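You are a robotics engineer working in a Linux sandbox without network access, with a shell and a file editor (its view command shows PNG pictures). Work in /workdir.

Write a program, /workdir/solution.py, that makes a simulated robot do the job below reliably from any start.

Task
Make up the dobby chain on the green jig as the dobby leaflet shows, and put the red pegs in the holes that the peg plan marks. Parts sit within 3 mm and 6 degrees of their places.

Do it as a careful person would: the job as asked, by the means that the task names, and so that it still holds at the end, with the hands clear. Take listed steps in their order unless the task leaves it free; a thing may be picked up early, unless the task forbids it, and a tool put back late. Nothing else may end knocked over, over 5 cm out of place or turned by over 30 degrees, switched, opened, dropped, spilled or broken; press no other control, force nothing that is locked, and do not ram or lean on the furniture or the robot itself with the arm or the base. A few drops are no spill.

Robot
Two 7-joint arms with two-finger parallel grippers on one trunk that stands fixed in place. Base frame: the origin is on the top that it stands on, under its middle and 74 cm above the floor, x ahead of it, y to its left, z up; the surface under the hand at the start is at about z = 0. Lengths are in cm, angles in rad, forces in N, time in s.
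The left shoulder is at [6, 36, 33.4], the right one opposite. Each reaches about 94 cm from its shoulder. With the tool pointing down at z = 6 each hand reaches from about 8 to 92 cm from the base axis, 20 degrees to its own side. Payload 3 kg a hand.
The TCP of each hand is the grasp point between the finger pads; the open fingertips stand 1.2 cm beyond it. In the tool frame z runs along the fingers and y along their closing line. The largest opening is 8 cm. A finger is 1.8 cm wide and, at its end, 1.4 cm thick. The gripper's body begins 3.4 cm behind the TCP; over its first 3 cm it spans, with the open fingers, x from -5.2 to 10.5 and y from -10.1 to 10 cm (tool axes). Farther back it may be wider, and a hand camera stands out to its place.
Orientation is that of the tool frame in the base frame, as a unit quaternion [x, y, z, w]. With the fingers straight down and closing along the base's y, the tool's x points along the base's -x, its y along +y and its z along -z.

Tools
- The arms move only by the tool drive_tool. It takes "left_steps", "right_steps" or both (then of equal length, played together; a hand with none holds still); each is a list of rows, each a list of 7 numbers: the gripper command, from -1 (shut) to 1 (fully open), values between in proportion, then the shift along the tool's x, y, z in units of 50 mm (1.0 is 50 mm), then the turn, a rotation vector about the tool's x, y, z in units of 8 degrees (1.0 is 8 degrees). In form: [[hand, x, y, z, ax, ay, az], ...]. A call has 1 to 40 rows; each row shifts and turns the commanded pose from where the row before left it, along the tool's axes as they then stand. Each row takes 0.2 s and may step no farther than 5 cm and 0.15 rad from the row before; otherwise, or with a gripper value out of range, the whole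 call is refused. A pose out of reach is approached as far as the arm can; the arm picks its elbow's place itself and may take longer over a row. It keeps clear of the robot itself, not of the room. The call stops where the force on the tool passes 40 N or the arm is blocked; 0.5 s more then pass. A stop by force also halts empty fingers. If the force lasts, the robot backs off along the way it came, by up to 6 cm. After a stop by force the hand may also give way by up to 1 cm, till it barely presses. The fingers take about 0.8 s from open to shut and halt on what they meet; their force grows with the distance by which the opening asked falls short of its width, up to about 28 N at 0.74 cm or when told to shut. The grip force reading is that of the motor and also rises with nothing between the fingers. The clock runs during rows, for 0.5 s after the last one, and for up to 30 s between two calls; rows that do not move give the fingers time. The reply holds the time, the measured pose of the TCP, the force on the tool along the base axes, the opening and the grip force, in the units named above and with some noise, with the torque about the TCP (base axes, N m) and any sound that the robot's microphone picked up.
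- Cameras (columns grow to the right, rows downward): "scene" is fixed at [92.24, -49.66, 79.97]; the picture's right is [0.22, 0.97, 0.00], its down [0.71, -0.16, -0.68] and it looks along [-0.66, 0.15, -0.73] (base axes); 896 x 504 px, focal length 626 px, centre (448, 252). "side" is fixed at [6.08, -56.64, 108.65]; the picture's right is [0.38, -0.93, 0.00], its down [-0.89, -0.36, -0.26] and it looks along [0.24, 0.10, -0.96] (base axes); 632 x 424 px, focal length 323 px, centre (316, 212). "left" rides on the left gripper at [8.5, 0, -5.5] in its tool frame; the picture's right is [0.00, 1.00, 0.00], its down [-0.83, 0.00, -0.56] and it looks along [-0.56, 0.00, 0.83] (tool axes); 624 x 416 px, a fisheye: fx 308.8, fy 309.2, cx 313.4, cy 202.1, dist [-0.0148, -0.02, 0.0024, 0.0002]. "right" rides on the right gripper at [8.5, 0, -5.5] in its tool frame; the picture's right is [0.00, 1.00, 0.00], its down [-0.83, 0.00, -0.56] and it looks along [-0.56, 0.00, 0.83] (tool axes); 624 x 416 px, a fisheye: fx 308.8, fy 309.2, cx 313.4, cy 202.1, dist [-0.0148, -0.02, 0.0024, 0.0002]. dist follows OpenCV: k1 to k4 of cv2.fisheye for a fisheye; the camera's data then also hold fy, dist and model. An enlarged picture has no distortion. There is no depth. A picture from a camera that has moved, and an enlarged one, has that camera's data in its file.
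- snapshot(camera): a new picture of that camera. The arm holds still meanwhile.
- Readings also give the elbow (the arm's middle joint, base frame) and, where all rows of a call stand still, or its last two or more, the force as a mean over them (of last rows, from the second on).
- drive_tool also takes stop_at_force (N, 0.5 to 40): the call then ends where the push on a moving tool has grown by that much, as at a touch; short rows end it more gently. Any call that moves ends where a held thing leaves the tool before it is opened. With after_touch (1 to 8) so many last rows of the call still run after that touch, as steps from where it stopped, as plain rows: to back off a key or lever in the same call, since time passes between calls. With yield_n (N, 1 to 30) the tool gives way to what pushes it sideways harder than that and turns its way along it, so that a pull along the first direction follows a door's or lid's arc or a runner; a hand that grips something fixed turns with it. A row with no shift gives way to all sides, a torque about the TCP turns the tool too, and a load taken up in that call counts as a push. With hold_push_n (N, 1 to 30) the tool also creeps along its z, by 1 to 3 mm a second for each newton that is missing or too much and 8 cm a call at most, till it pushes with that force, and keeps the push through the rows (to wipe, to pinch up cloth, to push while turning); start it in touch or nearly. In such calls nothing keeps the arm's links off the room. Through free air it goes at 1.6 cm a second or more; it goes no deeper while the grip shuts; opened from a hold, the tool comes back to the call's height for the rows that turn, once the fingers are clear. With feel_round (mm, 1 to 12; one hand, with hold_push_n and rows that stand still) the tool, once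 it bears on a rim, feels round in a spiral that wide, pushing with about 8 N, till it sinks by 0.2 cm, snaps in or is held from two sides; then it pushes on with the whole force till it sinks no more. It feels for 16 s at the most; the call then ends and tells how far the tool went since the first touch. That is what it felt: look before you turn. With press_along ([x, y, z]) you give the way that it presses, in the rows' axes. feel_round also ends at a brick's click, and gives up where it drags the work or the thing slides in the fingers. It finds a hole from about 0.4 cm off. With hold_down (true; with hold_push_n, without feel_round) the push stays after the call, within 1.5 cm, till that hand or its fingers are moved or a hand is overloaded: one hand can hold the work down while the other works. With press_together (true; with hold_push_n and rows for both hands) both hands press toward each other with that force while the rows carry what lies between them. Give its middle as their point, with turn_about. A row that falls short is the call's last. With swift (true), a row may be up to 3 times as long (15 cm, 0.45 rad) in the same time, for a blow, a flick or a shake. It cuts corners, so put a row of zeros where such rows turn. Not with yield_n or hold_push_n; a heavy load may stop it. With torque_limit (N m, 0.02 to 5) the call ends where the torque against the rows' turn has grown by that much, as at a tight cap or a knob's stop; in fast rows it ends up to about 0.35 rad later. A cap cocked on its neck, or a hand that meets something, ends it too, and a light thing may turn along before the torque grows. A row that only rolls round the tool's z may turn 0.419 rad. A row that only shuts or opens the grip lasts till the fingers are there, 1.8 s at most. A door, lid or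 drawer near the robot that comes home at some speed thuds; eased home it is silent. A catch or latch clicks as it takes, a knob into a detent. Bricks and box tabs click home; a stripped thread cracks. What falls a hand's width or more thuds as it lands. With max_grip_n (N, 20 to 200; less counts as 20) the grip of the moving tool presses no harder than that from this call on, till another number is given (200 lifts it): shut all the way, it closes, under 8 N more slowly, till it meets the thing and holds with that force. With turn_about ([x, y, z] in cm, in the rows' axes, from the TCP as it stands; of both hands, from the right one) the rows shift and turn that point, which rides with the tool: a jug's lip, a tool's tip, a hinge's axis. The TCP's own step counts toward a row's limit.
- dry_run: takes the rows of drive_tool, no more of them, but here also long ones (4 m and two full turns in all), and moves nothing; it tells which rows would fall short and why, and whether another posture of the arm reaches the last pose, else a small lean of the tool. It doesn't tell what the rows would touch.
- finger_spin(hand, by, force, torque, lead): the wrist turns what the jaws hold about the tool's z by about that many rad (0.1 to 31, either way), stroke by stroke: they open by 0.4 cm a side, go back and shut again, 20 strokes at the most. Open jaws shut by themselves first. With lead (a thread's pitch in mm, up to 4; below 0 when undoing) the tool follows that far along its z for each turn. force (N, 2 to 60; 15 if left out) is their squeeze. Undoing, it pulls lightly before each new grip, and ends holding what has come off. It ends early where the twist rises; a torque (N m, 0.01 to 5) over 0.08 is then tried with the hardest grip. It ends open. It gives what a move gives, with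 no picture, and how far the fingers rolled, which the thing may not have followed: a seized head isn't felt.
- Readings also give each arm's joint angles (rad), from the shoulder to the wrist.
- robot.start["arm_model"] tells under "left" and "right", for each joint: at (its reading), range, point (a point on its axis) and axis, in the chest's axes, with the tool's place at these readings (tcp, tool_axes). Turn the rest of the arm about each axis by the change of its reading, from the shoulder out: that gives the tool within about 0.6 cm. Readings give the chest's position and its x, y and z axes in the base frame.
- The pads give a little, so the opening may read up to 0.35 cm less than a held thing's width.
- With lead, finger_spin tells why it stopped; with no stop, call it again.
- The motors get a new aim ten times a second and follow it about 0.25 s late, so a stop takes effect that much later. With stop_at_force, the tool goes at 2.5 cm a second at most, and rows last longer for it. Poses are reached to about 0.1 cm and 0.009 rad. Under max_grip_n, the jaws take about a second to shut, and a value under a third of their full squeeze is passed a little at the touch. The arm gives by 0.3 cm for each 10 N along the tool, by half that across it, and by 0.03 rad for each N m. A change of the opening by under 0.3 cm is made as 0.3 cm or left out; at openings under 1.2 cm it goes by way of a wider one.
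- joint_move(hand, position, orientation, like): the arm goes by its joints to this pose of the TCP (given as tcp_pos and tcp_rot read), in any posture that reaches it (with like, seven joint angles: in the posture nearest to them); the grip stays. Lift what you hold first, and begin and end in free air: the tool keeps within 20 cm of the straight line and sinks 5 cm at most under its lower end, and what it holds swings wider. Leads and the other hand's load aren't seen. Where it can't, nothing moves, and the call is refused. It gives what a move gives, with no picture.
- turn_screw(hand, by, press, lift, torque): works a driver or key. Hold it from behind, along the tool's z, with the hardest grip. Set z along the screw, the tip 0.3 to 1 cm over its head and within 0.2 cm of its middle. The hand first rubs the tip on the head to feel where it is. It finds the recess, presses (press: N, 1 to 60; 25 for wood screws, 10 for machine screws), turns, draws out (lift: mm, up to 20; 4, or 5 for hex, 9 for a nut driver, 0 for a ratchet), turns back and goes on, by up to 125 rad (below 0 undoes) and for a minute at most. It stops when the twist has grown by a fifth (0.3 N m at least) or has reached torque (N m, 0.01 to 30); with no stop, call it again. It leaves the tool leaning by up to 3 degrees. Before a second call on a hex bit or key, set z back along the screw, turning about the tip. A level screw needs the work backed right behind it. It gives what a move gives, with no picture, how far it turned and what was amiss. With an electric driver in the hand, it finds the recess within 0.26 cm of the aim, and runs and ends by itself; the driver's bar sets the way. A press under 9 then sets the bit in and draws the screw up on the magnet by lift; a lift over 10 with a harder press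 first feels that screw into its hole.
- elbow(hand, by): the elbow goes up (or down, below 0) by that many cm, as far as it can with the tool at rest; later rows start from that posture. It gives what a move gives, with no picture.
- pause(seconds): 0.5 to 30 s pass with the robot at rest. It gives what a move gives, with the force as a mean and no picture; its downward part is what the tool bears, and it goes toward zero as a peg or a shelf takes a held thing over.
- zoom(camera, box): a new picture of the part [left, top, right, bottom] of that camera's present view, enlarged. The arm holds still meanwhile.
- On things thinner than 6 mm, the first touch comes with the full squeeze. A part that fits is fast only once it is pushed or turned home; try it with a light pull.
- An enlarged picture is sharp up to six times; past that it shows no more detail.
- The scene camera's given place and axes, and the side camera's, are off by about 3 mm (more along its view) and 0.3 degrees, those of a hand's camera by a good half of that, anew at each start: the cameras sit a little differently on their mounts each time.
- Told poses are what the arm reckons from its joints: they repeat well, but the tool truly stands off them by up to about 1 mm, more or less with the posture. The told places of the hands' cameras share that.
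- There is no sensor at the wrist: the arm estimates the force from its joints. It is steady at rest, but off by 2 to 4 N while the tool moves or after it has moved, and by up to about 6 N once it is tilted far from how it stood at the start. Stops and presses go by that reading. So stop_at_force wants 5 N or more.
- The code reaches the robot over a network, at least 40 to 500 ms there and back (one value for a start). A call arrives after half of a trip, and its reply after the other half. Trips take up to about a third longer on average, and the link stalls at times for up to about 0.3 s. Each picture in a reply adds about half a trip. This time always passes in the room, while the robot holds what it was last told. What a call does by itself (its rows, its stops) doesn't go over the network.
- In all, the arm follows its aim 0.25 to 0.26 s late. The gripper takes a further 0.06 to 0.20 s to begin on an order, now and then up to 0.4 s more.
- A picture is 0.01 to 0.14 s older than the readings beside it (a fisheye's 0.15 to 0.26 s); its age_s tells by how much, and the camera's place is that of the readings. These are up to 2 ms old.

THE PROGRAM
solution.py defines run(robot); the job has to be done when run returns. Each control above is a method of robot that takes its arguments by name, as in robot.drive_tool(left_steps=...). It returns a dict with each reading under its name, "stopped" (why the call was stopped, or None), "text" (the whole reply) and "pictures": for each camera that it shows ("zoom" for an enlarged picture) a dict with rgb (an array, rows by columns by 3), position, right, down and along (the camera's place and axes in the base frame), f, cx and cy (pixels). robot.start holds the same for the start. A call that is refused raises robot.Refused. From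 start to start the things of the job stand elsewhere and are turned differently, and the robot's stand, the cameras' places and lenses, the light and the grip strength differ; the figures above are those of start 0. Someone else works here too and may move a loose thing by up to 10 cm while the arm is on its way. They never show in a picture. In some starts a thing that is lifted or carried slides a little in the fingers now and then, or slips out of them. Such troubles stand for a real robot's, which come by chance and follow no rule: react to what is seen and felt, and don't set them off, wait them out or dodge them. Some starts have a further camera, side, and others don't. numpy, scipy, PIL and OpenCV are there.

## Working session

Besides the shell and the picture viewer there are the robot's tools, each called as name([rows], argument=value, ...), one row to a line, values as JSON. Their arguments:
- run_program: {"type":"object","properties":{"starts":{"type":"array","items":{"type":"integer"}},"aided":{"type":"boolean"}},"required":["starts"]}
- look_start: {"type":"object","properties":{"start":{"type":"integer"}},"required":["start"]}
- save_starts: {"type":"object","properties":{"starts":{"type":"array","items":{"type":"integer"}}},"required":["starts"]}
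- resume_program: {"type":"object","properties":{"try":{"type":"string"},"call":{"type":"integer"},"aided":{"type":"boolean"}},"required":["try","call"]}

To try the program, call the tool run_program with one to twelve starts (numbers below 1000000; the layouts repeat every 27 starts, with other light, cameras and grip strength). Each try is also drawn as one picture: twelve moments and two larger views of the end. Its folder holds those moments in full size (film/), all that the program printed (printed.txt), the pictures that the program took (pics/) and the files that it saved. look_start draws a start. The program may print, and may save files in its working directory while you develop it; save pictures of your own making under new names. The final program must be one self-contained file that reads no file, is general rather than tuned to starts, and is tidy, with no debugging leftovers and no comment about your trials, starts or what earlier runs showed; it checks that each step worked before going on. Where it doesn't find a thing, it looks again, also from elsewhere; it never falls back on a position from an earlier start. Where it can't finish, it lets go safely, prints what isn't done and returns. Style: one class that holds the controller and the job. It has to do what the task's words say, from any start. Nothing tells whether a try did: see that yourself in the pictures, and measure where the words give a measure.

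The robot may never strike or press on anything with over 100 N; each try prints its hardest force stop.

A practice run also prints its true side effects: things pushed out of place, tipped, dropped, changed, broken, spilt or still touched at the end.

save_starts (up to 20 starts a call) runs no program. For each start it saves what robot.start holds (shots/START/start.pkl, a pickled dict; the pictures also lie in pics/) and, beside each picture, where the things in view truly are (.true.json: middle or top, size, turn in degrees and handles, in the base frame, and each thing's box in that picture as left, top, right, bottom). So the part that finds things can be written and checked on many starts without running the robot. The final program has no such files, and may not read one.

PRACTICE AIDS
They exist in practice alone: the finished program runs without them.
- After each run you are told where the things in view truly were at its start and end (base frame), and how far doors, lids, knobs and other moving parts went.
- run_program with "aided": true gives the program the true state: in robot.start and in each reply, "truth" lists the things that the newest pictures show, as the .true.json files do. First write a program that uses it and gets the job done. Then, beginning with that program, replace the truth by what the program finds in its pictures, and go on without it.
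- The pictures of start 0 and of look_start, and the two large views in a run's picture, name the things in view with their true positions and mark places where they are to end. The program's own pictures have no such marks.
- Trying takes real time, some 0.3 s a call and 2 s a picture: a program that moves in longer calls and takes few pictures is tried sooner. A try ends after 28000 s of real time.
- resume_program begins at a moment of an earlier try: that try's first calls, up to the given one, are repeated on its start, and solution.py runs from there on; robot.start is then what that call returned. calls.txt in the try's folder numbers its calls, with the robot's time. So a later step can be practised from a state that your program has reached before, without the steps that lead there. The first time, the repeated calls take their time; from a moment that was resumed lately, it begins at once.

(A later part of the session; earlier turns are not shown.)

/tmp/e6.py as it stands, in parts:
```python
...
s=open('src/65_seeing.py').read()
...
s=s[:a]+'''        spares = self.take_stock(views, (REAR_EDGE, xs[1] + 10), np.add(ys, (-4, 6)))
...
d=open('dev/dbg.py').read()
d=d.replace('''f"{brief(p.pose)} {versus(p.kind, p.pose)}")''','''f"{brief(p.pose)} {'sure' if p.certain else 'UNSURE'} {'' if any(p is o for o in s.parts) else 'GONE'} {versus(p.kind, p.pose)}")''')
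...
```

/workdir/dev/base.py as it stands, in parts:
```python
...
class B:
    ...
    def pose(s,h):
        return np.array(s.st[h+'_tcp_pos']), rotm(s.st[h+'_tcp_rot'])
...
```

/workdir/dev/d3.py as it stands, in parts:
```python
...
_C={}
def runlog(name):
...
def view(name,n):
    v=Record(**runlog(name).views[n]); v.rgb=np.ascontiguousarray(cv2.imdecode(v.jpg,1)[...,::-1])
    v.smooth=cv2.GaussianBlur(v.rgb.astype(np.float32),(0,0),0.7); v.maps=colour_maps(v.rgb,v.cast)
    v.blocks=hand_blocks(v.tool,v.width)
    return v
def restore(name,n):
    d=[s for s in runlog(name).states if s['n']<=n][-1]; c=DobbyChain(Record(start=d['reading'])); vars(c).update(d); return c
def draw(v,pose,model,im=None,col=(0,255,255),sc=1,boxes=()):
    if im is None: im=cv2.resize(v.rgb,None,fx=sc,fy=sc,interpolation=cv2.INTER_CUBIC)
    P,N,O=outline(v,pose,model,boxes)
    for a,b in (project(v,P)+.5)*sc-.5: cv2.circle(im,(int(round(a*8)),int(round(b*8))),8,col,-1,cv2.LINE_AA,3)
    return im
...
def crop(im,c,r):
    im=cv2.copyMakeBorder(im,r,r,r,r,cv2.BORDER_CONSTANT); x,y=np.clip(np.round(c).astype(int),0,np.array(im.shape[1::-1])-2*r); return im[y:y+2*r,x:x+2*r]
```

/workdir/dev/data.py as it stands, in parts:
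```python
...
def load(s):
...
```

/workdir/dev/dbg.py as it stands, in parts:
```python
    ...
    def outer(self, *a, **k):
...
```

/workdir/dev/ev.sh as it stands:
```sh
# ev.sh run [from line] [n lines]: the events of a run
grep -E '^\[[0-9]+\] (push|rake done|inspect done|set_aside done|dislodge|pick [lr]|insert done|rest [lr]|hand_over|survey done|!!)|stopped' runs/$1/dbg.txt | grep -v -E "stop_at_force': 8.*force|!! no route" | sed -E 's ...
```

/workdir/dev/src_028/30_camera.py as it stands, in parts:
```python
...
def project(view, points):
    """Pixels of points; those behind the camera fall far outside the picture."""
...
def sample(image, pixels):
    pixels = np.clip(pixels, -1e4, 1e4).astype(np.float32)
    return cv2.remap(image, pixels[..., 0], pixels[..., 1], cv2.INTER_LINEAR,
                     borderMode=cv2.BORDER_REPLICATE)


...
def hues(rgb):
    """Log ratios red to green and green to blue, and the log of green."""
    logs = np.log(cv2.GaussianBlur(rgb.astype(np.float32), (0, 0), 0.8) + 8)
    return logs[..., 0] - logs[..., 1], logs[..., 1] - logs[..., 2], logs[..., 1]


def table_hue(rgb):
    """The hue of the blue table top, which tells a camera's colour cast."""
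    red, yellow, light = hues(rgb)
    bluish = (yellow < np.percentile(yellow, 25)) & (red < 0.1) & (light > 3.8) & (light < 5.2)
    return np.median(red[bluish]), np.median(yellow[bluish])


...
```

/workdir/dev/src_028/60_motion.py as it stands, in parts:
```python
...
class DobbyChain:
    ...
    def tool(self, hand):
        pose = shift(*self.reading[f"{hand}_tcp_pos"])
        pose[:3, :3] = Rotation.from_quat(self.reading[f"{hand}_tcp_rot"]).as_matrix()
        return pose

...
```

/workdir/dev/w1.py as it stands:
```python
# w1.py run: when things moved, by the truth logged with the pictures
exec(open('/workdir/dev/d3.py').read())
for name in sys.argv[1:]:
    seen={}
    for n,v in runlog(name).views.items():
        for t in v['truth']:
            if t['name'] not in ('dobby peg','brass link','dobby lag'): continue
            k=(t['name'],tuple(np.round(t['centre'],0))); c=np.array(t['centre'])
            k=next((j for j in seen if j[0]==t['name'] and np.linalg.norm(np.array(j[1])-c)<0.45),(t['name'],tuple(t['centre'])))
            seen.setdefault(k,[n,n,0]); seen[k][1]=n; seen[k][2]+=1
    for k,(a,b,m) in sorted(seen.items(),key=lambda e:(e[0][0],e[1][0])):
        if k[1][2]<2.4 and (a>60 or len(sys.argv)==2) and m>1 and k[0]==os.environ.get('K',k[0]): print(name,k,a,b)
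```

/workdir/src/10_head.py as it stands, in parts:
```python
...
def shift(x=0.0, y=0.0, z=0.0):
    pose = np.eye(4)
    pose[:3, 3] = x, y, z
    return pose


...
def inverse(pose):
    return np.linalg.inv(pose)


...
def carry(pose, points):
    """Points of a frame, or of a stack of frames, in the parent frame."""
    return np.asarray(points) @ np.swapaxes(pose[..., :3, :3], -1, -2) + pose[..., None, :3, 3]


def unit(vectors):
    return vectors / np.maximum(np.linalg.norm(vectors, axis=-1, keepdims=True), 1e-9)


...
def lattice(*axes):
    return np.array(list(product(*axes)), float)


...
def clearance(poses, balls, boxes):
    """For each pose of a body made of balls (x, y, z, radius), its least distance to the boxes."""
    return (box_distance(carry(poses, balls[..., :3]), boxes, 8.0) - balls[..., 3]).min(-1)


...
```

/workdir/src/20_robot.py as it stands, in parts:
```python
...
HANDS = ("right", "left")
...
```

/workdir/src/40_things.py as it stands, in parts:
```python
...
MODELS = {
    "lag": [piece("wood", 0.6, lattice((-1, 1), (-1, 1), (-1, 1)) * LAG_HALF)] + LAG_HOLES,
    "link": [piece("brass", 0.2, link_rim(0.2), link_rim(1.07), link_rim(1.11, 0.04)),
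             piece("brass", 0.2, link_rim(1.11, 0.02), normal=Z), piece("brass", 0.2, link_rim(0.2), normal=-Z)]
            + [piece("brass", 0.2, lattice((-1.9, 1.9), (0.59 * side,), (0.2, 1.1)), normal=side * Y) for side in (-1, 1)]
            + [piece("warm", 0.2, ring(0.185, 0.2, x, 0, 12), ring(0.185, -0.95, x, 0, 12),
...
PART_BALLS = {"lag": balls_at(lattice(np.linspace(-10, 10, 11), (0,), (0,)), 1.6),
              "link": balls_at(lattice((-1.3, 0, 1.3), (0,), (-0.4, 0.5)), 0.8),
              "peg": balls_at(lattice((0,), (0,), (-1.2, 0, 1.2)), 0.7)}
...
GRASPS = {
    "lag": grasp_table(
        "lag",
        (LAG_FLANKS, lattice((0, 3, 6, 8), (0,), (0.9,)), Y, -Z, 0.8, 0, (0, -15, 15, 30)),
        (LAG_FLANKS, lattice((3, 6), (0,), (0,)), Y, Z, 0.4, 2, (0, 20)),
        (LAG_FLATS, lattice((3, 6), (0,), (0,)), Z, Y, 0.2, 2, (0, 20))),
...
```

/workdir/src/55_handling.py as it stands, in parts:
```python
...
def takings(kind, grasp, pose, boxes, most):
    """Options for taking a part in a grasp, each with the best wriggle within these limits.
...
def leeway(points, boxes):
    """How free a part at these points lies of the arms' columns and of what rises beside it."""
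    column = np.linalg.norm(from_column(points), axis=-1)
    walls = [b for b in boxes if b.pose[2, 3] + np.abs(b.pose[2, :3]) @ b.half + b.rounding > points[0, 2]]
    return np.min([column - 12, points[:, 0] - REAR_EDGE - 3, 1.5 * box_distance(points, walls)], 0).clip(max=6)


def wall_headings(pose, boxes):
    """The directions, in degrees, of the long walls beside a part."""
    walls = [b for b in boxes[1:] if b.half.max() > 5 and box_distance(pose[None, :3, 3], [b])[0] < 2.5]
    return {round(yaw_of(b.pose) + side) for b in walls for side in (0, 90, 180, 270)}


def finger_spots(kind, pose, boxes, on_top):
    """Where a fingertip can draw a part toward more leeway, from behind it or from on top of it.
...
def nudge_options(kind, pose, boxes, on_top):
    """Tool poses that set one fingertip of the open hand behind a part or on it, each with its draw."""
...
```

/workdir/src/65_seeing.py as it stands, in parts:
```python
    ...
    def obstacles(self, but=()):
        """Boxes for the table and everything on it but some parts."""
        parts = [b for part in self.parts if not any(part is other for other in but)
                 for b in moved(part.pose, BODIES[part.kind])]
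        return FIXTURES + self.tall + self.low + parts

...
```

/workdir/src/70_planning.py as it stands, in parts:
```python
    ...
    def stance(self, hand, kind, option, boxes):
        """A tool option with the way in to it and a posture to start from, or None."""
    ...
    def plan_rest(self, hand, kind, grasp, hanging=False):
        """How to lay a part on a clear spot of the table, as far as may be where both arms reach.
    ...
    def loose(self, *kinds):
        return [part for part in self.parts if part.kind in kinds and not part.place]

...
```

```bash
cd /workdir && cat > dev/c3.py <<'EOF'
exec(open('/workdir/dev/d3.py').read())
np.set_printoptions(precision=2,suppress=True,linewidth=200)
c=restore('029_start66',305)
p=[p for p in c.loose('peg') if abs(p.pose[0,3]-36.9)<.5][0]
boxes=c.obstacles(but=[p]); print(wall_headings(p.pose,boxes), carry(inverse(c.jig),[p.pose[:3,3]]))
S=sorted(finger_spots('peg',p.pose,boxes,True),key=lambda s:s.cost); print(len(S))
print([(s.heading,s.point,round(np.linalg.norm(s.draw)),round(s.cost,1)) for s in S if np.linalg.norm(s.draw)>5][:8])
fr=shift(*p.pose[:2,3]); print(leeway(carry(fr,np.outer(np.arange(13),X)+.4*Z),boxes))
O=nudge_options('peg',p.pose,boxes,True); print(len(O))
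for o in O[:5]: print(o.tool[:3,3],o.draw,o.tool[:3,2],[bool(c.stance(h,'peg',o,boxes)) for h in HANDS])
c=restore('029_start57',349)
p=[p for p in c.loose('peg') if abs(p.pose[0,3]-42.8)<.5][0]
boxes=c.obstacles(but=[p]); print(p.pose, [ (q.kind,q.pose[:3,3]) for q in c.parts if np.linalg.norm((q.pose-p.pose)[:2,3])<12])
for g in GRASPS['peg']:
    o=takings('peg',g,p.pose,boxes,np.zeros(5))
    if o: print(g.width,g.pitch,len(o),[[bool(c.stance(h,'peg',x,boxes)) for h in HANDS] for x in o],[bool(c.plan_rest(h,'peg',g)) for h in HANDS])
EOF
python3 dev/c3.py
```

```text
{0, 90, 180, 270} [[  3.69 -12.65   0.6 ]]
60
[(0, array([ 35.74, -11.28,   0.75]), 12, np.float64(-0.8)), (0, array([ 35.74, -10.83,   0.75]), 12, np.float64(-0.8)), (0, array([ 35.74, -10.38,   0.75]), 12, np.float64(-0.8)), (0, array([ 36.34, -11.28,   0.75]), 12, np.float64(-0.8)), (0, array([ 36.34, -10.83,   0.75]), 12, np.float64(-0.8)), (0, array([ 36.34, -10.38,   0.75]), 12, np.float64(-0.8)), (0, array([ 36.94, -11.29,   0.75]), 12, np.float64(-0.8)), (0, array([ 36.94, -10.84,   0.75]), 12, np.float64(-0.8))]
[0.68 0.67 0.67 0.66 0.65 0.64 0.77 2.03 3.21 3.46 3.64 2.48 1.56]
0
[[ 1.    0.    0.   43.24]
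 [ 0.    1.    0.   20.62]
 [ 0.    0.    1.    1.8 ]
 [ 0.    0.    0.    1.  ]] [('peg', array([43.24, 20.62,  1.8 ])), ('peg', array([42.84, 14.69,  0.6 ]))]
1.2 0 5 [[True, True], [True, True], [True, True], [True, True], [True, True]] [False, False]
1.2 15 12 [[True, True], [True, True], [True, True], [True, True], [True, True], [True, True], [True, True], [True, True], [True, True], [True, True], [True, True], [True, True]] [False, False]
1.2 -20 7 [[True, True], [True, True], [True, True], [True, True], [True, True], [True, True], [True, True]] [False, False]
1.2 -30 7 [[True, True], [True, True], [True, True], [True, True], [True, True], [True, True], [True, True]] [False, False]
1.2 30 9 [[True, True], [True, True], [True, True], [True, True], [True, True], [True, True], [True, True], [True, True], [True, True]] [False, False]
1.2 0 9 [[True, True], [True, True], [True, True], [True, True], [True, True], [True, True], [True, True], [True, True], [True, True]] [False, False]
1.2 42 9 [[True, True], [True, True], [True, True], [True, True], [True, True], [True, True], [True, True], [True, True], [True, True]] [False, False]
1.2 20 14 [[True, True], [True, True], [True, True], [True, True], [True, True], [True, True], [True, True], [True, True], [True, True], [True, True], [True, True], [True, True], [True, True], [True, True]] [False, False]
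1.2 49 5 [[True, True], [True, True], [True, True], [True, True], [True, True]] [False, False]
1.2 54 2 [[True, True], [True, True]] [False, False]
1.2 40 9 [[True, True], [True, True], [True, True], [True, True], [True, True], [True, True], [True, True], [True, True], [True, True]] [False, False]
1.2 54 1 [[True, True]] [False, False]
```

```bash
cd /workdir && cat > dev/c4.py <<'EOF'
exec(open('/workdir/dev/d3.py').read())
np.set_printoptions(precision=2,suppress=True,linewidth=200)
c=restore('029_start57',349)
print([(b.pose[:3,3],b.half) for b in c.tall[:4]])
boxes=c.obstacles()
P=np.array([c.jig@shift(x,y,0.6) for x,y in lattice(range(-12, 9, 4), range(-48, 37, 4))])
cl=clearance(P,PART_BALLS['peg'],boxes[1:]); print(P[cl>3.5][:,:2,3].T)
print([(q.kind,q.pose[:2,3]) for q in c.parts])
EOF
python3 dev/c4.py; grep -h 'locate_jig done' runs/02[389]_*/dbg.txt | sed -E 's/.*done [0-9.]+s//; s/z\[[^]]*\]//' | awk '{printf "%s | ", $0} NR%3==0{print ""}'
```

```text
[(array([56.21, 17.81, 11.99]), array([15.35, 21.  ,  1.52])), (array([57.17, 17.81,  0.25]), array([ 8.41, 21.  ,  1.25])), (array([ 50.36, -15.11,   7.96]), array([10.7 ,  9.7 ,  1.52])), (array([ 50.86, -15.15,   0.25]), array([5.62, 9.7 , 1.25]))]
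[]
[('lag', array([27.53, 29.21])), ('lag', array([31.26, 36.34])), ('lag', array([32.58, 41.32])), ('lag', array([26.26, 47.96])), ('link', array([45.12,  4.22])), ('link', array([40.14,  0.42])), ('link', array([ 13.02, -13.34])), ('link', array([ 42.59, -31.37])), ('link', array([ 30.77, -31.83])), ('link', array([ 23.99, -34.9 ])), ('peg', array([39.4 , -3.45])), ('peg', array([43.24, 20.62])), ('peg', array([ 36.79, -32.81])), ('peg', array([40.08,  5.41])), ('peg', array([42.84, 14.69])), ('peg', array([ 10.36, -20.66])), ('peg', array([14.27, -0.94])), ('peg', array([32.65, -4.03])), ('peg', array([ 5.89, 11.07])), ('peg', array([16.35, 11.02]))]
 [ 33.55 -43.12   0.  ]  yaw-0.1 |  [33.42  6.94  0.  ]  yaw-0.1 |  [33.56 -3.06  0.  ]  yaw-0.1 | 
 [33.48  6.95  0.  ]  yaw-0.0 |  [ 33.52 -33.08   0.  ]  yaw-0.1 |  [33.59 -2.91  0.  ]  yaw-0.1 | 
 [ 33.39 -23.12   0.  ]  yaw-0.1 |  [28.42  7.05  0.  ]  yaw-0.0 |  [33.29  6.88  0.  ]  yaw-0.2 | 
 [33.41  6.96  0.  ]  yaw-0.2 |  [33.53  1.81  0.  ]  yaw-0.2 |  [33.47  6.82  0.  ]  yaw-0.2 | 
 [ 33.45 -32.95   0.  ]  yaw0.0 |  [33.62  6.93  0.  ]  yaw-0.1 |  [33.39  7.1   0.  ]  yaw0.2 | 
 [28.44 12.05  0.  ]  yaw0.1 |  [ 33.3 -33.1   0. ]  yaw-0.3 |  [33.39 11.88  0.  ]  yaw-0.1 | 
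 [33.46  6.97  0.  ]  yaw0.2 |  [33.47  7.15  0.  ]  yaw0.1 |  [ 33.47 -33.11   0.  ]  yaw0.1 | 
 [33.46  6.96  0.  ]  yaw0.1 |  [33.39  1.99  0.  ]  yaw0.2 |  [33.56  6.85  0.  ]  yaw-0.1 | 
 [33.42  6.9   0.  ]  yaw0.1 |  [33.42  7.08  0.  ]  yaw-0.1 |  [33.38  7.06  0.  ]  yaw-0.2 | 
 [28.49 11.89  0.  ]  yaw0.3 |  [33.35  6.95  0.  ]  yaw-0.2 |  [33.31  1.83  0.  ]  yaw-0.3 | 
```

```bash
cd /workdir && dev/ev.sh 029_start62 1 400 190 | grep -v -E 'insert done True|inspect done' | sed -n '14,100p' | grep -v 'survey done' | cut -c1-175 | tail -62
```

```text
[839] dislodge peg [52.19 3.7 0.6] z[-0. -1. 0.] yaw-90.3
[839] set_aside done False
[839] rake done False
[839] push left draw [-0.69 3.94 0.] cost -0.6 tool [51.93 -1. 2.24] z[0.69 -0. -0.72] yaw-0.0
[858] push done [51.16 3.7 0.6] z[0.01 -1. 0.] yaw-89.2
[858] set_aside done False
[858] pick left w1.15 pitch15 gap1.00 tool [37.86 16.54 5.17] z[-0.26 0. -0.97] yaw179.8
[869] rest left
[873] drive left 16 {'stop_at_force': 6} [37.6 26.97 2.89] w 1.1 F [-0.4 0.9 0.6] t 1544.7 stopped in row 16 (left hand): the force on the tool changed by as much as was asked
[886] set_aside done True
[886] pick right w1.15 pitch0 gap0.94 tool [37.72 -2.66 4.98] z[0. 0. -1.] yaw179.8
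[901] rest right
[905] drive right 17 {'stop_at_force': 6} [25.46 26.92 2.89] w 1.1 F [0.5 0.9 0.6] t 1596.3 stopped in row 17 (right hand): the force on the tool changed by as much as was ask
[919] set_aside done True
[919] pick right w2.6 pitch0 gap0.27 tool [39.95 6.93 4.] z[0. 0. -1.] yaw-90.2
[930] rest right
[934] drive right 16 {'stop_at_force': 6} [41.18 -37.12 2.21] w 2.55 F [0.1 0.1 -0.7] t 1646.2 stopped in row 16 (right hand): the force on the tool changed by as much as was 
[947] set_aside done True
[947] rake done True
[947] set_aside done False
[947] pick right w2.6 pitch0 gap1.00 tool [41.15 -37.06 2.2] z[0. 0. -1.] yaw179.9
[958] push right draw [-1.68 -6.28 0.] cost 3.9 tool [42.24 6.65 6.33] z[-0.36 -0.03 -0.93] yaw-175.0
[959] joint right 0 [46.69 -28.09 15.5] w 0.0 F [-1.3 -0.2 -0.7] t 1679.3 stopped (right hand): the held thing left the tool; the commanded pose is now the measured one
[959] !! push the right arm was stopped on its way
[959] !! rake the right arm was stopped on its way
[959] !! dislodge the right arm was stopped on its way
[1031] pick right w2.6 pitch0 gap1.00 tool [45.48 -29.74 4.51] z[-0.09 -0. -1.] yaw-170.4
[1058] pick right w1.15 pitch0 gap1.00 tool [25.46 26.96 2.68] z[0. 0. -1.] yaw-90.4
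[1080] drive right 4 {'feel_round': 4} [37.83 -2.67 4.91] w 1.13 F [0.1 -0.9 -1.1] t 1925.1 stopped in row 4 (right hand): it sank and bears again, or is held from two sides; 
[1086] pick left w1.15 pitch15 gap1.00 tool [37.59 27. 2.87] z[-0.26 -0. -0.97] yaw-179.9
[1098] drive left 4 [37.65 26.98 11.54] w 0.0 F [0.1 1.4 -2.3] t 1953.8 stopped in row 4 (left hand): the held thing left the tool; the commanded pose is now the measured one
[1100] !! gauge a link slipped out of the left hand
[1100] !! pick a link slipped out of the left hand
[1173] pick left w4.0 pitch130 gap0.77 tool [38.59 27.55 1.66] z[0.27 0.58 -0.77] yaw65.5
[1188] hand_over 
[1219] pick left w1.2 pitch54 gap0.92 tool [15.3 -28.32 3.53] z[-0.64 -0.52 -0.57] yaw-140.8
[1252] pick left w1.2 pitch20 gap0.74 tool [25.93 -6. 4.14] z[-0.09 0.33 -0.94] yaw105.0
[1279] pick left w1.2 pitch0 gap1.00 tool [45.92 16.11 3.3] z[0. 0. -1.] yaw150.0
[1306] pick left w1.2 pitch0 gap1.00 tool [50.08 1.81 3.3] z[0. 0. -1.] yaw165.0
[1332] pick left w1.2 pitch0 gap1.00 tool [16.85 -18.27 3.3] z[0. 0. -1.] yaw105.0
[1359] pick left w1.2 pitch0 gap0.52 tool [40.98 -6.69 3.3] z[0. 0. -1.] yaw90.0
[1386] pick right w1.2 pitch44 gap0.71 tool [17.97 15.01 1.6] z[0.69 -0.03 -0.73] yaw2.5
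[1399] drive right 4 [17.95 15.04 10.55] w 0.0 F [0.2 0.5 -2.3] t 2504.1 stopped in row 4 (right hand): the held thing left the tool; the commanded pose is now the measured on
[1401] !! gauge a peg slipped out of the right hand
[1401] !! pick a peg slipped out of the right hand
[1477] pick left w1.2 pitch90 gap0.84 tool [44.84 -1.01 1.34] z[0. -0. -1.] yaw172.5
[1488] hand_over 
[1519] pick right w3.6 pitch90 gap0.72 tool [50.81 3.7 1.52] z[0.57 0.01 -0.82] yaw0.8
[1531] rest right
[1535] drive right 16 {'stop_at_force': 6} [22.19 26.84 1.48] w 3.51 F [0.9 0.3 0.2] t 2775.6 stopped in row 16 (right hand): the force on the tool changed by as much as was a
[1549] pick right w1.2 pitch105 gap0.84 tool [22.57 27.25 1.53] z[-0.26 -0. -0.97] yaw0.1
[1561] hand_over 
[1592] pick right w1.2 pitch90 gap0.84 tool [14.67 15.09 1.34] z[0. -0. -1.] yaw-0.8
[1609] hand_over 
[1646] !! insert a peg would not go into its place
[1648] rest left
[1708] pick left w1.2 pitch15 gap1.00 tool [37.26 27.19 3.49] z[-0.22 0.13 -0.97] yaw150.0
[1735] pick left w3.6 pitch90 gap0.23 tool [44.48 8.8 1.45] z[0.08 -0.03 -1.] yaw11.1
[1742] !! pick the left hand was stopped on its way
[1798] pick right w3.6 pitch90 gap0.21 tool [44.46 8.8 1.45] z[0.08 -0.03 -1.] yaw11.1
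[1809] !! pick the right hand was stopped on its way
[1863] pick left w3.6 pitch90 gap0.21 tool [44.46 8.79 1.45] z[0.08 -0.03 -1.] yaw11.1
```

```bash
cd /workdir && dev/ev.sh 029_start62 1 400 190 | grep -E 'inspect done|!!|dislodge|push' | grep -v 'err \[-\?0\.0[0-9]* -\?0\.[01]' | head -30 | cut -c1-130; K='dobby peg' python3 dev/w1.py 029_start62 | head -30; grep -n -A9 '^\[1735\] pick' runs/029_start62/dbg.txt | cut -c1-210; grep -E '^\[17(2[0-9]|3[0-5])\] next_pick done|^\[17[0-9]+\] inspect done' runs/029_start62/dbg.txt | cut -c1-180
```

```text
[87] inspect done [33.64 -37.26 1.1] z[0. 0. 1.] yaw8.2 sure | err [0.14 0.04 0.] tyaw 98.0 ttilt 0
[128] inspect done [43. -21.54 1.1] z[0. 0. 1.] yaw-5.3 sure | err [-0. 0.06 0.] tyaw 85.0 ttilt 0
[142] inspect done [12.13 -23.4 1.1] z[0. 0. 1.] yaw103.7 sure | err [0.13 0. 0.] tyaw -166.0 ttilt 0
[151] inspect done [18.96 14.76 0.6] z[-1. 0.04 0.] yaw177.7 sure | err [0.16 -0.04 0.] tyaw -92.0 ttilt 90
[160] inspect done [50.02 -24.2 1.8] z[0. 0. 1.] yaw0.0 sure 
[170] inspect done [15.08 -28.51 1.8] z[0. 0. 1.] yaw0.0 sure | err [0.18 -0.01 0.] tyaw -140.0 ttilt 0
[179] inspect done [45.14 -1.05 0.6] z[0.99 -0.13 0.] yaw-7.5 sure | err [0.14 0.05 0.] tyaw 83.0 ttilt 90
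[299] !! gauge a link slipped out of the left hand
[299] !! pick a link slipped out of the left hand
[529] !! gauge a link slipped out of the left hand
[529] !! pick a link slipped out of the left hand
[612] !! gauge a link slipped out of the right hand
[612] !! pick a link slipped out of the right hand
[686] inspect done [50.29 -19.36 0.59] z[1. -0.05 0.] yaw86.9 sure | err [0.19 0.04 -0.01] tyaw -3.0 ttilt 90
[695] inspect done [49.43 -26.77 0.6] z[-0.22 -0.98 0.] yaw-102.5 sure 
[756] !! insert the right arm was stopped on its way
[830] inspect done [52.19 3.7 0.6] z[-0. -1. 0.] yaw-90.3 sure | err [0.09 0. 0.] tyaw -179.0 ttilt 90
[839] inspect done [43.92 8.65 0.6] z[0.23 -0.97 0.] yaw-76.8 sure 
[839] dislodge peg [52.19 3.7 0.6] z[-0. -1. 0.] yaw-90.3
[839] push left draw [-0.69 3.94 0.] cost -0.6 tool [51.93 -1. 2.24] z[0.69 -0. -0.72] yaw-0.0
[858] push done [51.16 3.7 0.6] z[0.01 -1. 0.] yaw-89.2
[886] inspect done [37.52 27. 1.1] z[0. 0. 1.] yaw0.1 sure | err [0.12 0. 0.] tyaw -90.0 ttilt 0
[958] push right draw [-1.68 -6.28 0.] cost 3.9 tool [42.24 6.65 6.33] z[-0.36 -0.03 -0.93] yaw-175.0
[959] !! push the right arm was stopped on its way
[959] !! rake the right arm was stopped on its way
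[959] !! dislodge the right arm was stopped on its way
[1031] inspect done [45.37 -29.74 3.21] z[0.09 0. 1.] yaw9.6 sure | err [0.17 0.06 0.21] tyaw -170.0 ttilt 4
[1100] !! gauge a link slipped out of the left hand
[1100] !! pick a link slipped out of the left hand
[1401] !! gauge a peg slipped out of the right hand
029_start62 ('dobby peg', (18.8, 14.8, 0.6)) 12 1393
029_start62 ('dobby peg', (17.0, -18.4, 1.8)) 12 1335
029_start62 ('dobby peg', (45.0, -1.1, 0.6)) 12 1480
029_start62 ('dobby peg', (46.1, 7.2, 1.8)) 12 754
029_start62 ('dobby peg', (50.0, 1.7, 1.8)) 12 1309
029_start62 ('dobby peg', (14.9, -28.5, 1.8)) 12 1228
029_start62 ('dobby peg', (52.1, 3.7, 0.6)) 761 839
029_start62 ('dobby peg', (51.1, 3.8, 0.6)) 851 1523
029_start62 ('dobby peg', (14.8, 15.1, 0.6)) 1401 1601
029_start62 ('dobby peg', (22.2, 27.2, 0.6)) 1543 1553
029_start62 ('dobby peg', (37.0, 27.2, 1.8)) 1659 1711
2080:[1735] pick left w3.6 pitch90 gap0.23 tool [44.48  8.8   1.45] z[ 0.08 -0.03 -1.  ] yaw11.1
2081-[1736]     joint left 0  [45.8   8.51 14.27] w 8.0 F [ 1.3  1.1 -0.4] t 3152.4 
2082-[1737]     joint left 0  [44.48  8.85 10.35] w 8.0 F [ 1.9  0.3 -2. ] t 3153.8 
2083-[1739]   fit peg q0.49 n81 moved [-0.36  0.03  0.  ] [0.   0.   0.11] 
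2084-[1740]     drive left 1  [44.49  8.85 10.37] w 4.09 F [ 1.9  0.3 -2. ] t 3156.2 
2085-[1741]     drive left 3  [44.16  8.77  5.3 ] w 4.09 F [ 1.4  1.3 -1.7] t 3157.4 
2086-[1742]     drive left 10 {'stop_at_force': 8} [44.13  8.78  3.22] w 4.09 F [ 1.   0.6 -0.5] t 3159.4 stopped in row 7 (left hand): the force on the tool changed by as much as was asked; the commanded pose 
2087-[1742] !! pick the left hand was stopped on its way
2088-[1743]     drive left 2  [44.08  8.82  5.23] w 4.09 F [ 1.5  0.5 -2.9] t 3160.4 
2089-[1744]     drive left 4  [44.5   8.83 10.4 ] w 4.09 F [ 1.6  0.6 -1.1] t 3161.8 
[170] inspect done 1.6s [ 15.08 -28.51   1.8 ] z[0. 0. 1.] yaw0.0 sure  | err [ 0.18 -0.01  0.  ] tyaw -140.0 ttilt 0
[179] inspect done 1.7s [45.14 -1.05  0.6 ] z[ 0.99 -0.13  0.  ] yaw-7.5 sure  | err [0.14 0.05 0.  ] tyaw 83.0 ttilt 90
[1735] next_pick done 4.9s [43.92  8.65  0.6 ] z[ 0.23 -0.97  0.  ] yaw-76.8 left w3.6 pitch90 gap0.23 tool [44.48  8.8   1.45] z[ 0.08 -0.03 -1.  ] yaw11.1
[1798] inspect done 2.0s [43.91  8.66  0.6 ] z[ 0.23 -0.97  0.  ] yaw-76.8 sure  
```

```bash
cd /workdir && cat dev/sh.py | head -20; python3 - <<'EOF'
exec(open('/workdir/dev/d3.py').read())
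name='029_start62'; L=runlog(name)
ims=[]
for f in L.fits:
    if f.n in (1739,1806,1805,1807) and f.name=='peg':
        v=view(name,f.views[0]); im=draw(v,f.pose,MODELS['peg'],col=(255,255,0),boxes=f.boxes); im=draw(v,f.result,MODELS['peg'],im,boxes=f.boxes); ims.append(crop(im,project(v,f.pose[:3,3]),220))
ns=[n for n in L.views if 830<n<=839]
p=[p for p in restore(name,1735).loose('peg')][0]
v=view(name,ns[0]); ims.append(crop(draw(v,p.pose,MODELS['peg']),project(v,p.pose[:3,3]),220))
cv2.imwrite('/workdir/dev/v.png',np.hstack(ims)[...,::-1])
EOF
```

```text
# sh.py run n n n ... : pictures with the logged fits drawn (cyan result)
exec(open('/workdir/dev/d3.py').read())
ims=[]; name=None; sc=0.7; cols=3
for a in sys.argv[1:]:
    if '_' in a: name=a; continue
    if a[0]=='s': sc=float(a[1:]); continue
    if a[0]=='c': cols=int(a[1:]); continue
    n=int(a); v=view(name,n); im=v.rgb.copy()
    for f in runlog(name).fits:
        if n in f.views: draw(v,f.result,model_of(f.name),im,boxes=f.boxes)
    cv2.putText(im,f'{name} {n}',(3,14),0,0.55,(255,255,0),1); ims.append(im)
save('/workdir/dev/v.png',ims,min(cols,len(ims)),sc)
```

View /workdir/dev/v.png

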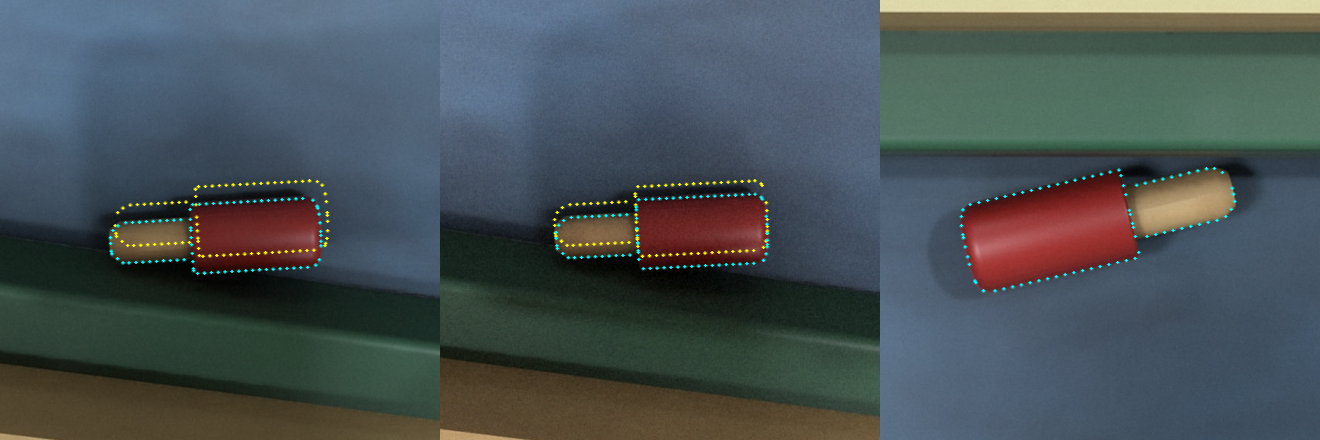

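```bash
cd /workdir && cat > dev/e1.py <<'EOF'
# errors of pick-time fits against truth in the tool frame, per run and hand
exec(open('/workdir/dev/d3.py').read())
np.set_printoptions(precision=2,suppress=True,linewidth=200)
NM={"link":"brass link","peg":"dobby peg"}
for name in sys.argv[1:]:
    L=runlog(name); out=name[4:]
    for hand in HANDS:
        E=[];I=[]; err=None
        for f in L.fits:
            if f.name not in NM or f.views[0] not in L.views: continue
            v=L.views[f.views[0]]
            if v['hand']!=hand: continue
            err=v['error']
            if tuple(f.freedom)[:3]!=(0.4,0.4,0): continue
            T=[np.array(t['centre']) for t in v['truth'] if t['name']==NM[f.name] and np.linalg.norm(np.array(t['centre'])-f.result[:3,3])<.7]
            if T and v['tool'][2,2]<-.9:
                x=unit(v['tool'][:2,0]); e=(f.result[:3,3]-T[0])[:2]; E.append([e@x,e@[x[1],-x[0]]])
        out+=f' | {hand[0]} cal {err} n{len(E)} '+(f'{np.mean(E,0)} sd{np.std(E,0)}' if E else '')
    print(out); del _C[name]
EOF
python3 dev/e1.py $(ls runs | grep -E '02[89]_')
```

```text
start27 | r cal [ 0.2   0.05 -0.04] n10 [-0.    0.05] sd[0.06 0.05] | l cal [-0.    0.14  0.05] n1 [-0.12  0.17] sd[0. 0.]
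start28 | r cal [-0.07 -0.02  0.01] n4 [-0.13 -0.02] sd[0.1  0.06] | l cal [0.11 0.13 0.07] n9 [-0.06  0.06] sd[0.02 0.04]
start29 | r cal [0.03 0.09 0.08] n11 [-0.    0.09] sd[0.06 0.06] | l cal [ 0.1  -0.14  0.25] n11 [-0.19  0.02] sd[0.05 0.04]
start30 | r cal [-0.04  0.    0.09] n6 [-0.02  0.  ] sd[0.02 0.03] | l cal [ 0.19 -0.03 -0.23] n5 [-0.13 -0.03] sd[0.06 0.05]
start31 | r cal [-0.06 -0.18 -0.02] n10 [0.02 0.05] sd[0.06 0.04] | l cal [ 0.01  0.1  -0.14] n3 [-0.02 -0.06] sd[0.01 0.01]
start32 | r cal [-0.09 -0.04  0.26] n3 [0.01 0.01] sd[0.04 0.02] | l cal [ 0.05 -0.06 -0.17] n8 [-0.1   0.06] sd[0.05 0.05]
start34 | r cal [ 0.07 -0.08 -0.09] n7 [-0.05  0.05] sd[0.02 0.03] | l cal [0.01 0.   0.19] n4 [-0.14  0.  ] sd[0.02 0.01]
start35 | r cal [0.21 0.14 0.  ] n6 [-0.11  0.06] sd[0.02 0.03] | l cal [ 0.17 -0.09  0.  ] n7 [-0.1  -0.09] sd[0.04 0.04]
start36 | r cal [-0.11  0.02  0.19] n11 [ 0.   -0.01] sd[0.04 0.04] | l cal [-0.   -0.07  0.04] n2 [0.   0.09] sd[0.03 0.04]
start37 | r cal [ 0.02 -0.15 -0.04] n7 [-0.  0.] sd[0.03 0.05] | l cal [ 0.12  0.05 -0.27] n5 [-0.05  0.01] sd[0.08 0.03]
start39 | r cal [-0.02  0.01  0.24] n2 [0. 0.] sd[0.02 0.06] | l cal [-0.03  0.01 -0.08] n3 [-0.09  0.04] sd[0.05 0.02]
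start49 | r cal [0.21 0.07 0.19] n2 [ 0.02 -0.05] sd[0.03 0.  ] | l cal [-0.3   0.04  0.05] n8 [-0.06  0.11] sd[0.11 0.07]
start24 | r cal [ 0.19  0.08 -0.14] n4 [-0.03  0.04] sd[0.03 0.02] | l cal [-0.17 -0.02 -0.02] n6 [-0.09  0.07] sd[0.02 0.04]
start25 | r cal [-0.16  0.09 -0.23] n6 [-0.11  0.02] sd[0.03 0.04] | l cal [ 0.11 -0.05  0.01] n6 [-0.1   0.02] sd[0.04 0.03]
start26 | r cal [0.11 0.03 0.07] n5 [0.03 0.04] sd[0.02 0.05] | l cal [-0.09 -0.    0.07] n6 [-0.09 -0.04] sd[0.06 0.08]
start57 | r cal [-0.01  0.11  0.22] n4 [-0.02  0.  ] sd[0.01 0.02] | l cal [-0.04 -0.35  0.21] n8 [-0.12 -0.04] sd[0.06 0.05]
start62 | r cal [-0.05 -0.02  0.17] n8 [-0.04  0.07] sd[0.03 0.03] | l cal [0.02 0.   0.19] n11 [-0.15 -0.03] sd[0.06 0.06]
start66 | r cal [ 0.14  0.02 -0.04] n5 [-0.01 -0.01] sd[0.03 0.04] | l cal [-0.    0.06 -0.07] n6 [-0.09  0.07] sd[0.04 0.04]
```

```bash
cd /workdir && grep -E 'calibrate done|locate_jig done|read_plan done|survey done|!!|fit (pads|jig|lag|plan)|^ +lag|next_pick done' runs/029_start25/dbg.txt | cut -c1-150 | head -50
```

```text
[13]   fit pads q0.56 n240 moved [ 0.11 -0.05  0.01] [0. 0. 0.] 
[13] calibrate done 0.3s [-0.24 -0.18] [ 0.11 -0.05  0.01]
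[25]   fit pads q0.48 n240 moved [-0.16  0.09 -0.23] [0. 0. 0.] 
[25] calibrate done 0.3s [-0.19 -0.14] [-0.16  0.09 -0.23]
[34]   fit jig q0.36 n316 moved [0.07 0.08 0.  ] [ 0.    0.   -0.09] 
[34] locate_jig done 0.5s [33.42  7.08  0.  ] z[0. 0. 1.] yaw-0.1
[64] !! survey the peg plan was not found
[109] read_plan done 0.1s [[1, 1, 0, 0, 1, 0], [0, 1, 1, 0, 0, 0], [0, 0, 1, 1, 0, 1], [1, 0, 0, 1, 0, 0]]
[178] survey done 55.5s 
      lag [35.59 36.87  0.9 ] z[0. 0. 1.] yaw3.9 
      lag [39.35 44.65  0.9 ] z[0. 0. 1.] yaw170.9 
      lag [27.36 29.66  0.9 ] z[0. 0. 1.] yaw1.0 
      lag [32.72 24.3   0.9 ] z[0. 0. 1.] yaw-1.1 
[178] next_pick done 0.9s [35.59 36.87  0.9 ] z[0. 0. 1.] yaw3.9 left w2.6 pitch15 gap1.00 tool [35.67 36.88  2.39] z[-0.26 -0.02 -0.97] yaw-176.1
[181]   fit lag q0.76 n194 moved [0.06 0.06 0.  ] [ 0.    0.   -0.04] | err [0.05 0.04 0.  ] tyaw 4.0 ttilt 0
[189]   fit lag q0.74 n99 moved [-0.    0.06  0.06] [-0.02  0.23 -0.  ] | err [0.05 0.06 0.04] tyaw 4.0 ttilt 0
[193]   fit lag q0.71 n99 moved [-0.04 -0.05  0.01] [ 0.04 -0.   -0.  ] | err [-0.01 -0.07  0.06] tyaw -90.0 ttilt 0
[197]   fit lag q0.78 n99 moved [ 0.01  0.04 -0.03] [ 0.02 -0.   -0.  ] | err [-0.02 -0.07  0.01] tyaw -90.0 ttilt 0
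[205]   fit lag q0.78 n192 moved [ 0.02 -0.08  0.03] [0.   0.   0.05] | err [-0.07  0.01  0.03] tyaw -90.0 ttilt 0
[205] next_pick done 0.6s [39.35 44.65  0.9 ] z[0. 0. 1.] yaw170.9 left w2.6 pitch0 gap1.00 tool [39.35 44.65  2.2 ] z[ 0.  0. -1.] yaw170.9
[208]   fit lag q0.77 n141 moved [ 0.05 -0.02  0.  ] [ 0.    0.   -0.09] | err [-0.   -0.07  0.  ] tyaw -9.0 ttilt 0
[216]   fit lag q0.72 n83 moved [0.03 0.01 0.09] [ 0.03  0.15 -0.  ] | err [0.02 0.02 0.14] tyaw -10.0 ttilt 1
[220]   fit lag q0.72 n84 moved [-0.01 -0.05 -0.03] [-0.01 -0.   -0.  ] | err [ 0.01 -0.08  0.01] tyaw -90.0 ttilt 0
[224]   fit lag q0.76 n84 moved [ 0.03 -0.01  0.01] [0.03 0.   0.  ] | err [-0.07 -0.05  0.09] tyaw -90.0 ttilt 0
[232]   fit lag q0.79 n136 moved [ 0.02 -0.08  0.05] [0.   0.   0.08] | err [-0.06 -0.01  0.05] tyaw -90.0 ttilt 0
[232] next_pick done 0.7s [27.36 29.66  0.9 ] z[0. 0. 1.] yaw1.0 right w2.6 pitch0 gap1.00 tool [27.36 29.66  2.2 ] z[ 0.  0. -1.] yaw-179.0
[239]   fit lag q0.41 n172 moved [0.09 0.05 0.  ] [0.   0.   0.02] | err [0.04 0.01 0.  ] tyaw 1.0 ttilt 0
[239] !! pick a lag is no longer where it was seen
[291] survey done 33.2s 
      lag [27.39 29.72  0.9 ] z[0. 0. 1.] yaw1.0 
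[291] next_pick done 0.2s [27.39 29.72  0.9 ] z[0. 0. 1.] yaw1.0 right w2.6 pitch0 gap1.00 tool [27.39 29.72  2.2 ] z[ 0.  0. -1.] yaw1.0
[298]   fit lag q0.45 n146 moved [ 0. -0.  0.] [ 0.    0.   -0.24] | err [-0.    0.01  0.  ] tyaw 1.0 ttilt 0
[298] !! pick a lag is no longer where it was seen
[381] survey done 50.6s 
[487] survey done 61.6s 
      lag [27.4  29.72  0.9 ] z[0. 0. 1.] yaw1.0 
      lag [32.76 24.35  0.9 ] z[0. 0. 1.] yaw-1.0 
      lag [35.69  7.06  2.7 ] z[0. 0. 1.] yaw90.1 SEATED
[487] next_pick done 0.3s [32.76 24.35  0.9 ] z[0. 0. 1.] yaw-1.0 right w2.6 pitch0 gap1.00 tool [32.76 24.35  2.2 ] z[ 0.  0. -1.] yaw179.0
[491]   fit lag q0.42 n172 moved [0.04 0.03 0.  ] [0.  0.  0.2] | err [0.   0.07 0.  ] tyaw -1.0 ttilt 0
[491] !! pick a lag is no longer where it was seen
[576] survey done 55.4s 
      lag [27.4  29.72  0.9 ] z[0. 0. 1.] yaw1.0 
      lag [35.69  7.06  2.7 ] z[0. 0. 1.] yaw90.1 SEATED
      lag [32.75 24.34  0.9 ] z[0. 0. 1.] yaw-1.0 
      lag [26.89  7.06  2.7 ] z[0. 0. 1.] yaw90.0 SEATED
[576] next_pick done 0.7s [32.75 24.34  0.9 ] z[0. 0. 1.] yaw-1.0 right w2.6 pitch0 gap1.00 tool [32.75 24.34  2.2 ] z[ 0.  0. -1.] yaw-1.0
[584]   fit lag q0.45 n149 moved [-0.02  0.    0.  ] [0.  0.  0.1] | err [-0.07  0.04  0.  ] tyaw -1.0 ttilt 0
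[584] !! pick a lag is no longer where it was seen
[687] survey done 58.7s 
```

View /workdir/runs/029_start25/film/01_44s.png

```text
The path /workdir/runs/029_start25/film/01_44s.png does not exist. Please provide a valid path.
```

```bash
cd /workdir && python3 - <<'EOF'
exec(open('/workdir/dev/d3.py').read())
np.set_printoptions(precision=2,suppress=True,linewidth=200)
name='029_start25'; L=runlog(name)
rows=[]
ns=[239,34,[n for n in L.views if 34<n<=64][1]]
for n in ns:
    v=view(name,n); print(n,v.hand,v.cast,table_hue(v.rgb))
    m=np.dstack([v.maps['wood'],v.maps['green'],v.maps['pale']])*255
    rows.append(np.vstack([cv2.resize(v.rgb,(450,300)),cv2.resize(m.astype(np.uint8),(450,300))]))
cv2.imwrite('/workdir/dev/v.png',np.hstack(rows)[...,::-1])
for n in (239,181):
    v=view(name,n); f=[f for f in L.fits if f.n==n][0]
    P=carry(f.result,lattice(np.linspace(-8.4,8.4,7),(-.7,.7),(.9,))); r,y,l=hues(v.rgb); px=project(v,P)[None]
    print(v.hand,'red',np.median(sample(r,px))-v.cast[0],'yellow',np.median(sample(y,px))-v.cast[1],np.median(sample(l,px)))
EOF
```

```text
239 right [-0.19 -0.14] (np.float32(-0.18528414), np.float32(-0.13951302))
34 right [-0.19 -0.14] (np.float32(-0.18608713), np.float32(-0.1337409))
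40 right [-0.19 -0.14] (np.float32(-0.17608356), np.float32(-0.13133526))
right red 0.1905852 yellow 0.23778886 5.5700016
left red 0.35002792 yellow 0.48346746 5.1757784
```

View /workdir/dev/v.png

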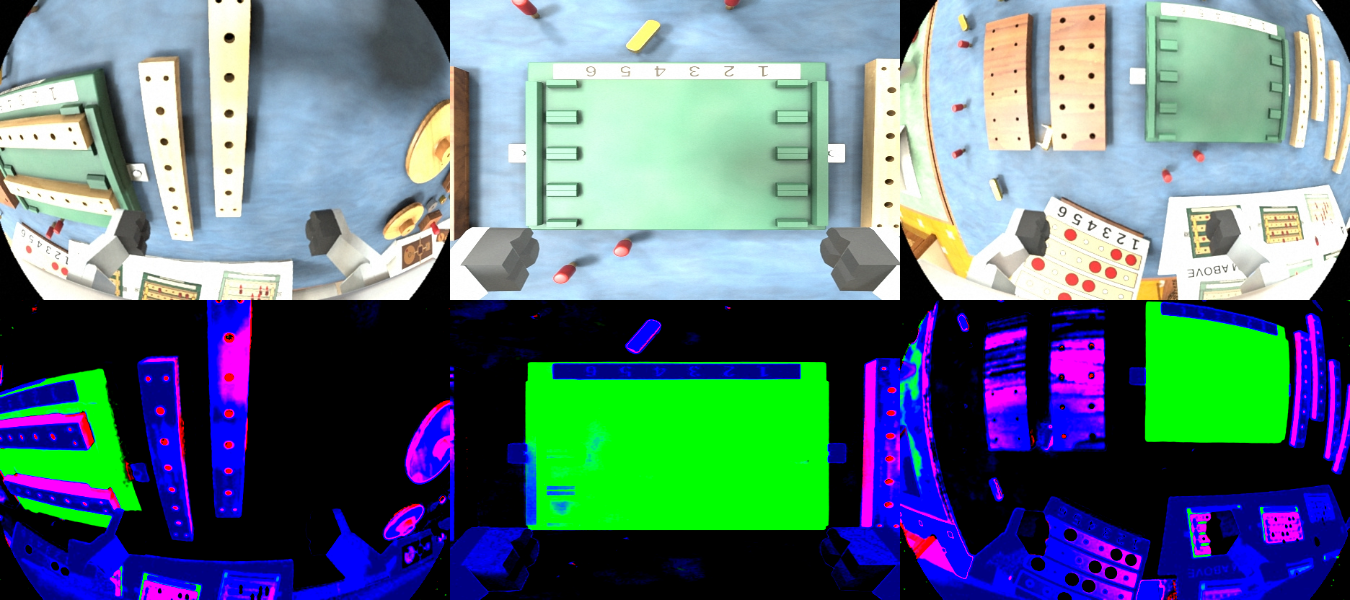

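```bash
cd /workdir && cat > dev/x1.py <<'EOF'
exec(open('/workdir/dev/d3.py').read())
out=[]
for name in sorted(os.listdir('runs')):
    if name[:3] not in ('023','028','029') or not os.path.exists(f'runs/{name}/views.pkl'): continue
    f=open(f'/workdir/runs/{name}/views.pkl','rb'); got={}
    while len(got)<2:
        try: k,d=pickle.load(f)
        except Exception: break
        if k=='view' and d['hand'] not in got:
            rgb=cv2.imdecode(d['jpg'],1)[...,::-1]; r,y,l=hues(rgb); m=(np.abs(r-d['cast'][0])<.05)&(np.abs(y-d['cast'][1])<.05)
            got[d['hand']]=1; out.append((np.median(rgb[m][:,1]),name[4:],d['hand'][0],*np.round(d['cast'],2)))
out.sort(); print([int(o[0]) for o in out]); print(out[:4],out[-6:],sep='\n')
EOF
python3 dev/x1.py | sed 's/np.float[0-9]*//g'; python3 - <<'EOF'
import glob,cv2,numpy as np
o=[]
for f in glob.glob('/workdir/shots/*/pics/000_left.png')+glob.glob('/workdir/shots/*/pics/000_right.png'):
    im=cv2.imread(f).astype(float); m=(im[...,0]>1.1*im[...,1])&(im[...,1]>1.1*im[...,2])&(im[...,1]>30)
    if m.sum()>2000: o.append((int(np.median(im[m][:,1])),f.split('/')[3]+f[-6]))
o.sort(); print(o[:5],o[-8:],len(o))
EOF
```

```text
[60, 67, 68, 70, 71, 72, 73, 73, 74, 74, 75, 76, 76, 79, 79, 80, 82, 82, 82, 82, 84, 84, 84, 85, 86, 87, 87, 87, 88, 88, 89, 89, 90, 90, 90, 90, 91, 92, 93, 94, 94, 95, 95, 96, 96, 96, 96, 97, 98, 99, 99, 99, 100, 102, 102, 104, 106, 111, 116, 195]
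[((60.0), 'start66', 'r', (-0.21), (-0.15)), ((67.0), 'start17', 'l', (-0.18), (-0.15)), ((68.0), 'start31', 'l', (-0.18), (-0.17)), ((70.0), 'start31', 'r', (-0.13), (-0.15))]
[((102.0), 'start27', 'l', (-0.2), (-0.16)), ((104.0), 'start19', 'l', (-0.13), (-0.12)), ((106.0), 'start30', 'l', (-0.16), (-0.12)), ((111.0), 'start49', 'r', (-0.18), (-0.15)), ((116.0), 'start6', 'r', (-0.16), (-0.15)), ((195.0), 'start25', 'r', (-0.19), (-0.14))]
[(59, '9f'), (73, '29f'), (77, '26f'), (78, '9h'), (79, '17h')] [(114, '5h'), (119, '12h'), (125, '1h'), (125, '6h'), (129, '10h'), (131, '8h'), (136, '19h'), (218, '25h')] 60
```

save_starts(starts=[52,79])

```text
shots/52: start.pkl, pics/000_scene.true.json, pics/000_right.true.json, pics/000_left.true.json, pics/000_side.true.json
shots/79: start.pkl, pics/000_scene.true.json, pics/000_right.true.json, pics/000_left.true.json, pics/000_side.true.json
```

```bash
cd /workdir && sleep 2; python3 - <<'EOF'
import cv2,numpy as np,os
ims=[cv2.resize(cv2.imread(f'/workdir/shots/{s}/pics/000_right.png'),(390,260)) for s in (25,52,79) if os.path.exists(f'/workdir/shots/{s}')]
cv2.imwrite('/workdir/dev/v.png',np.hstack(ims))
EOF
```

```text
(no output)
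```

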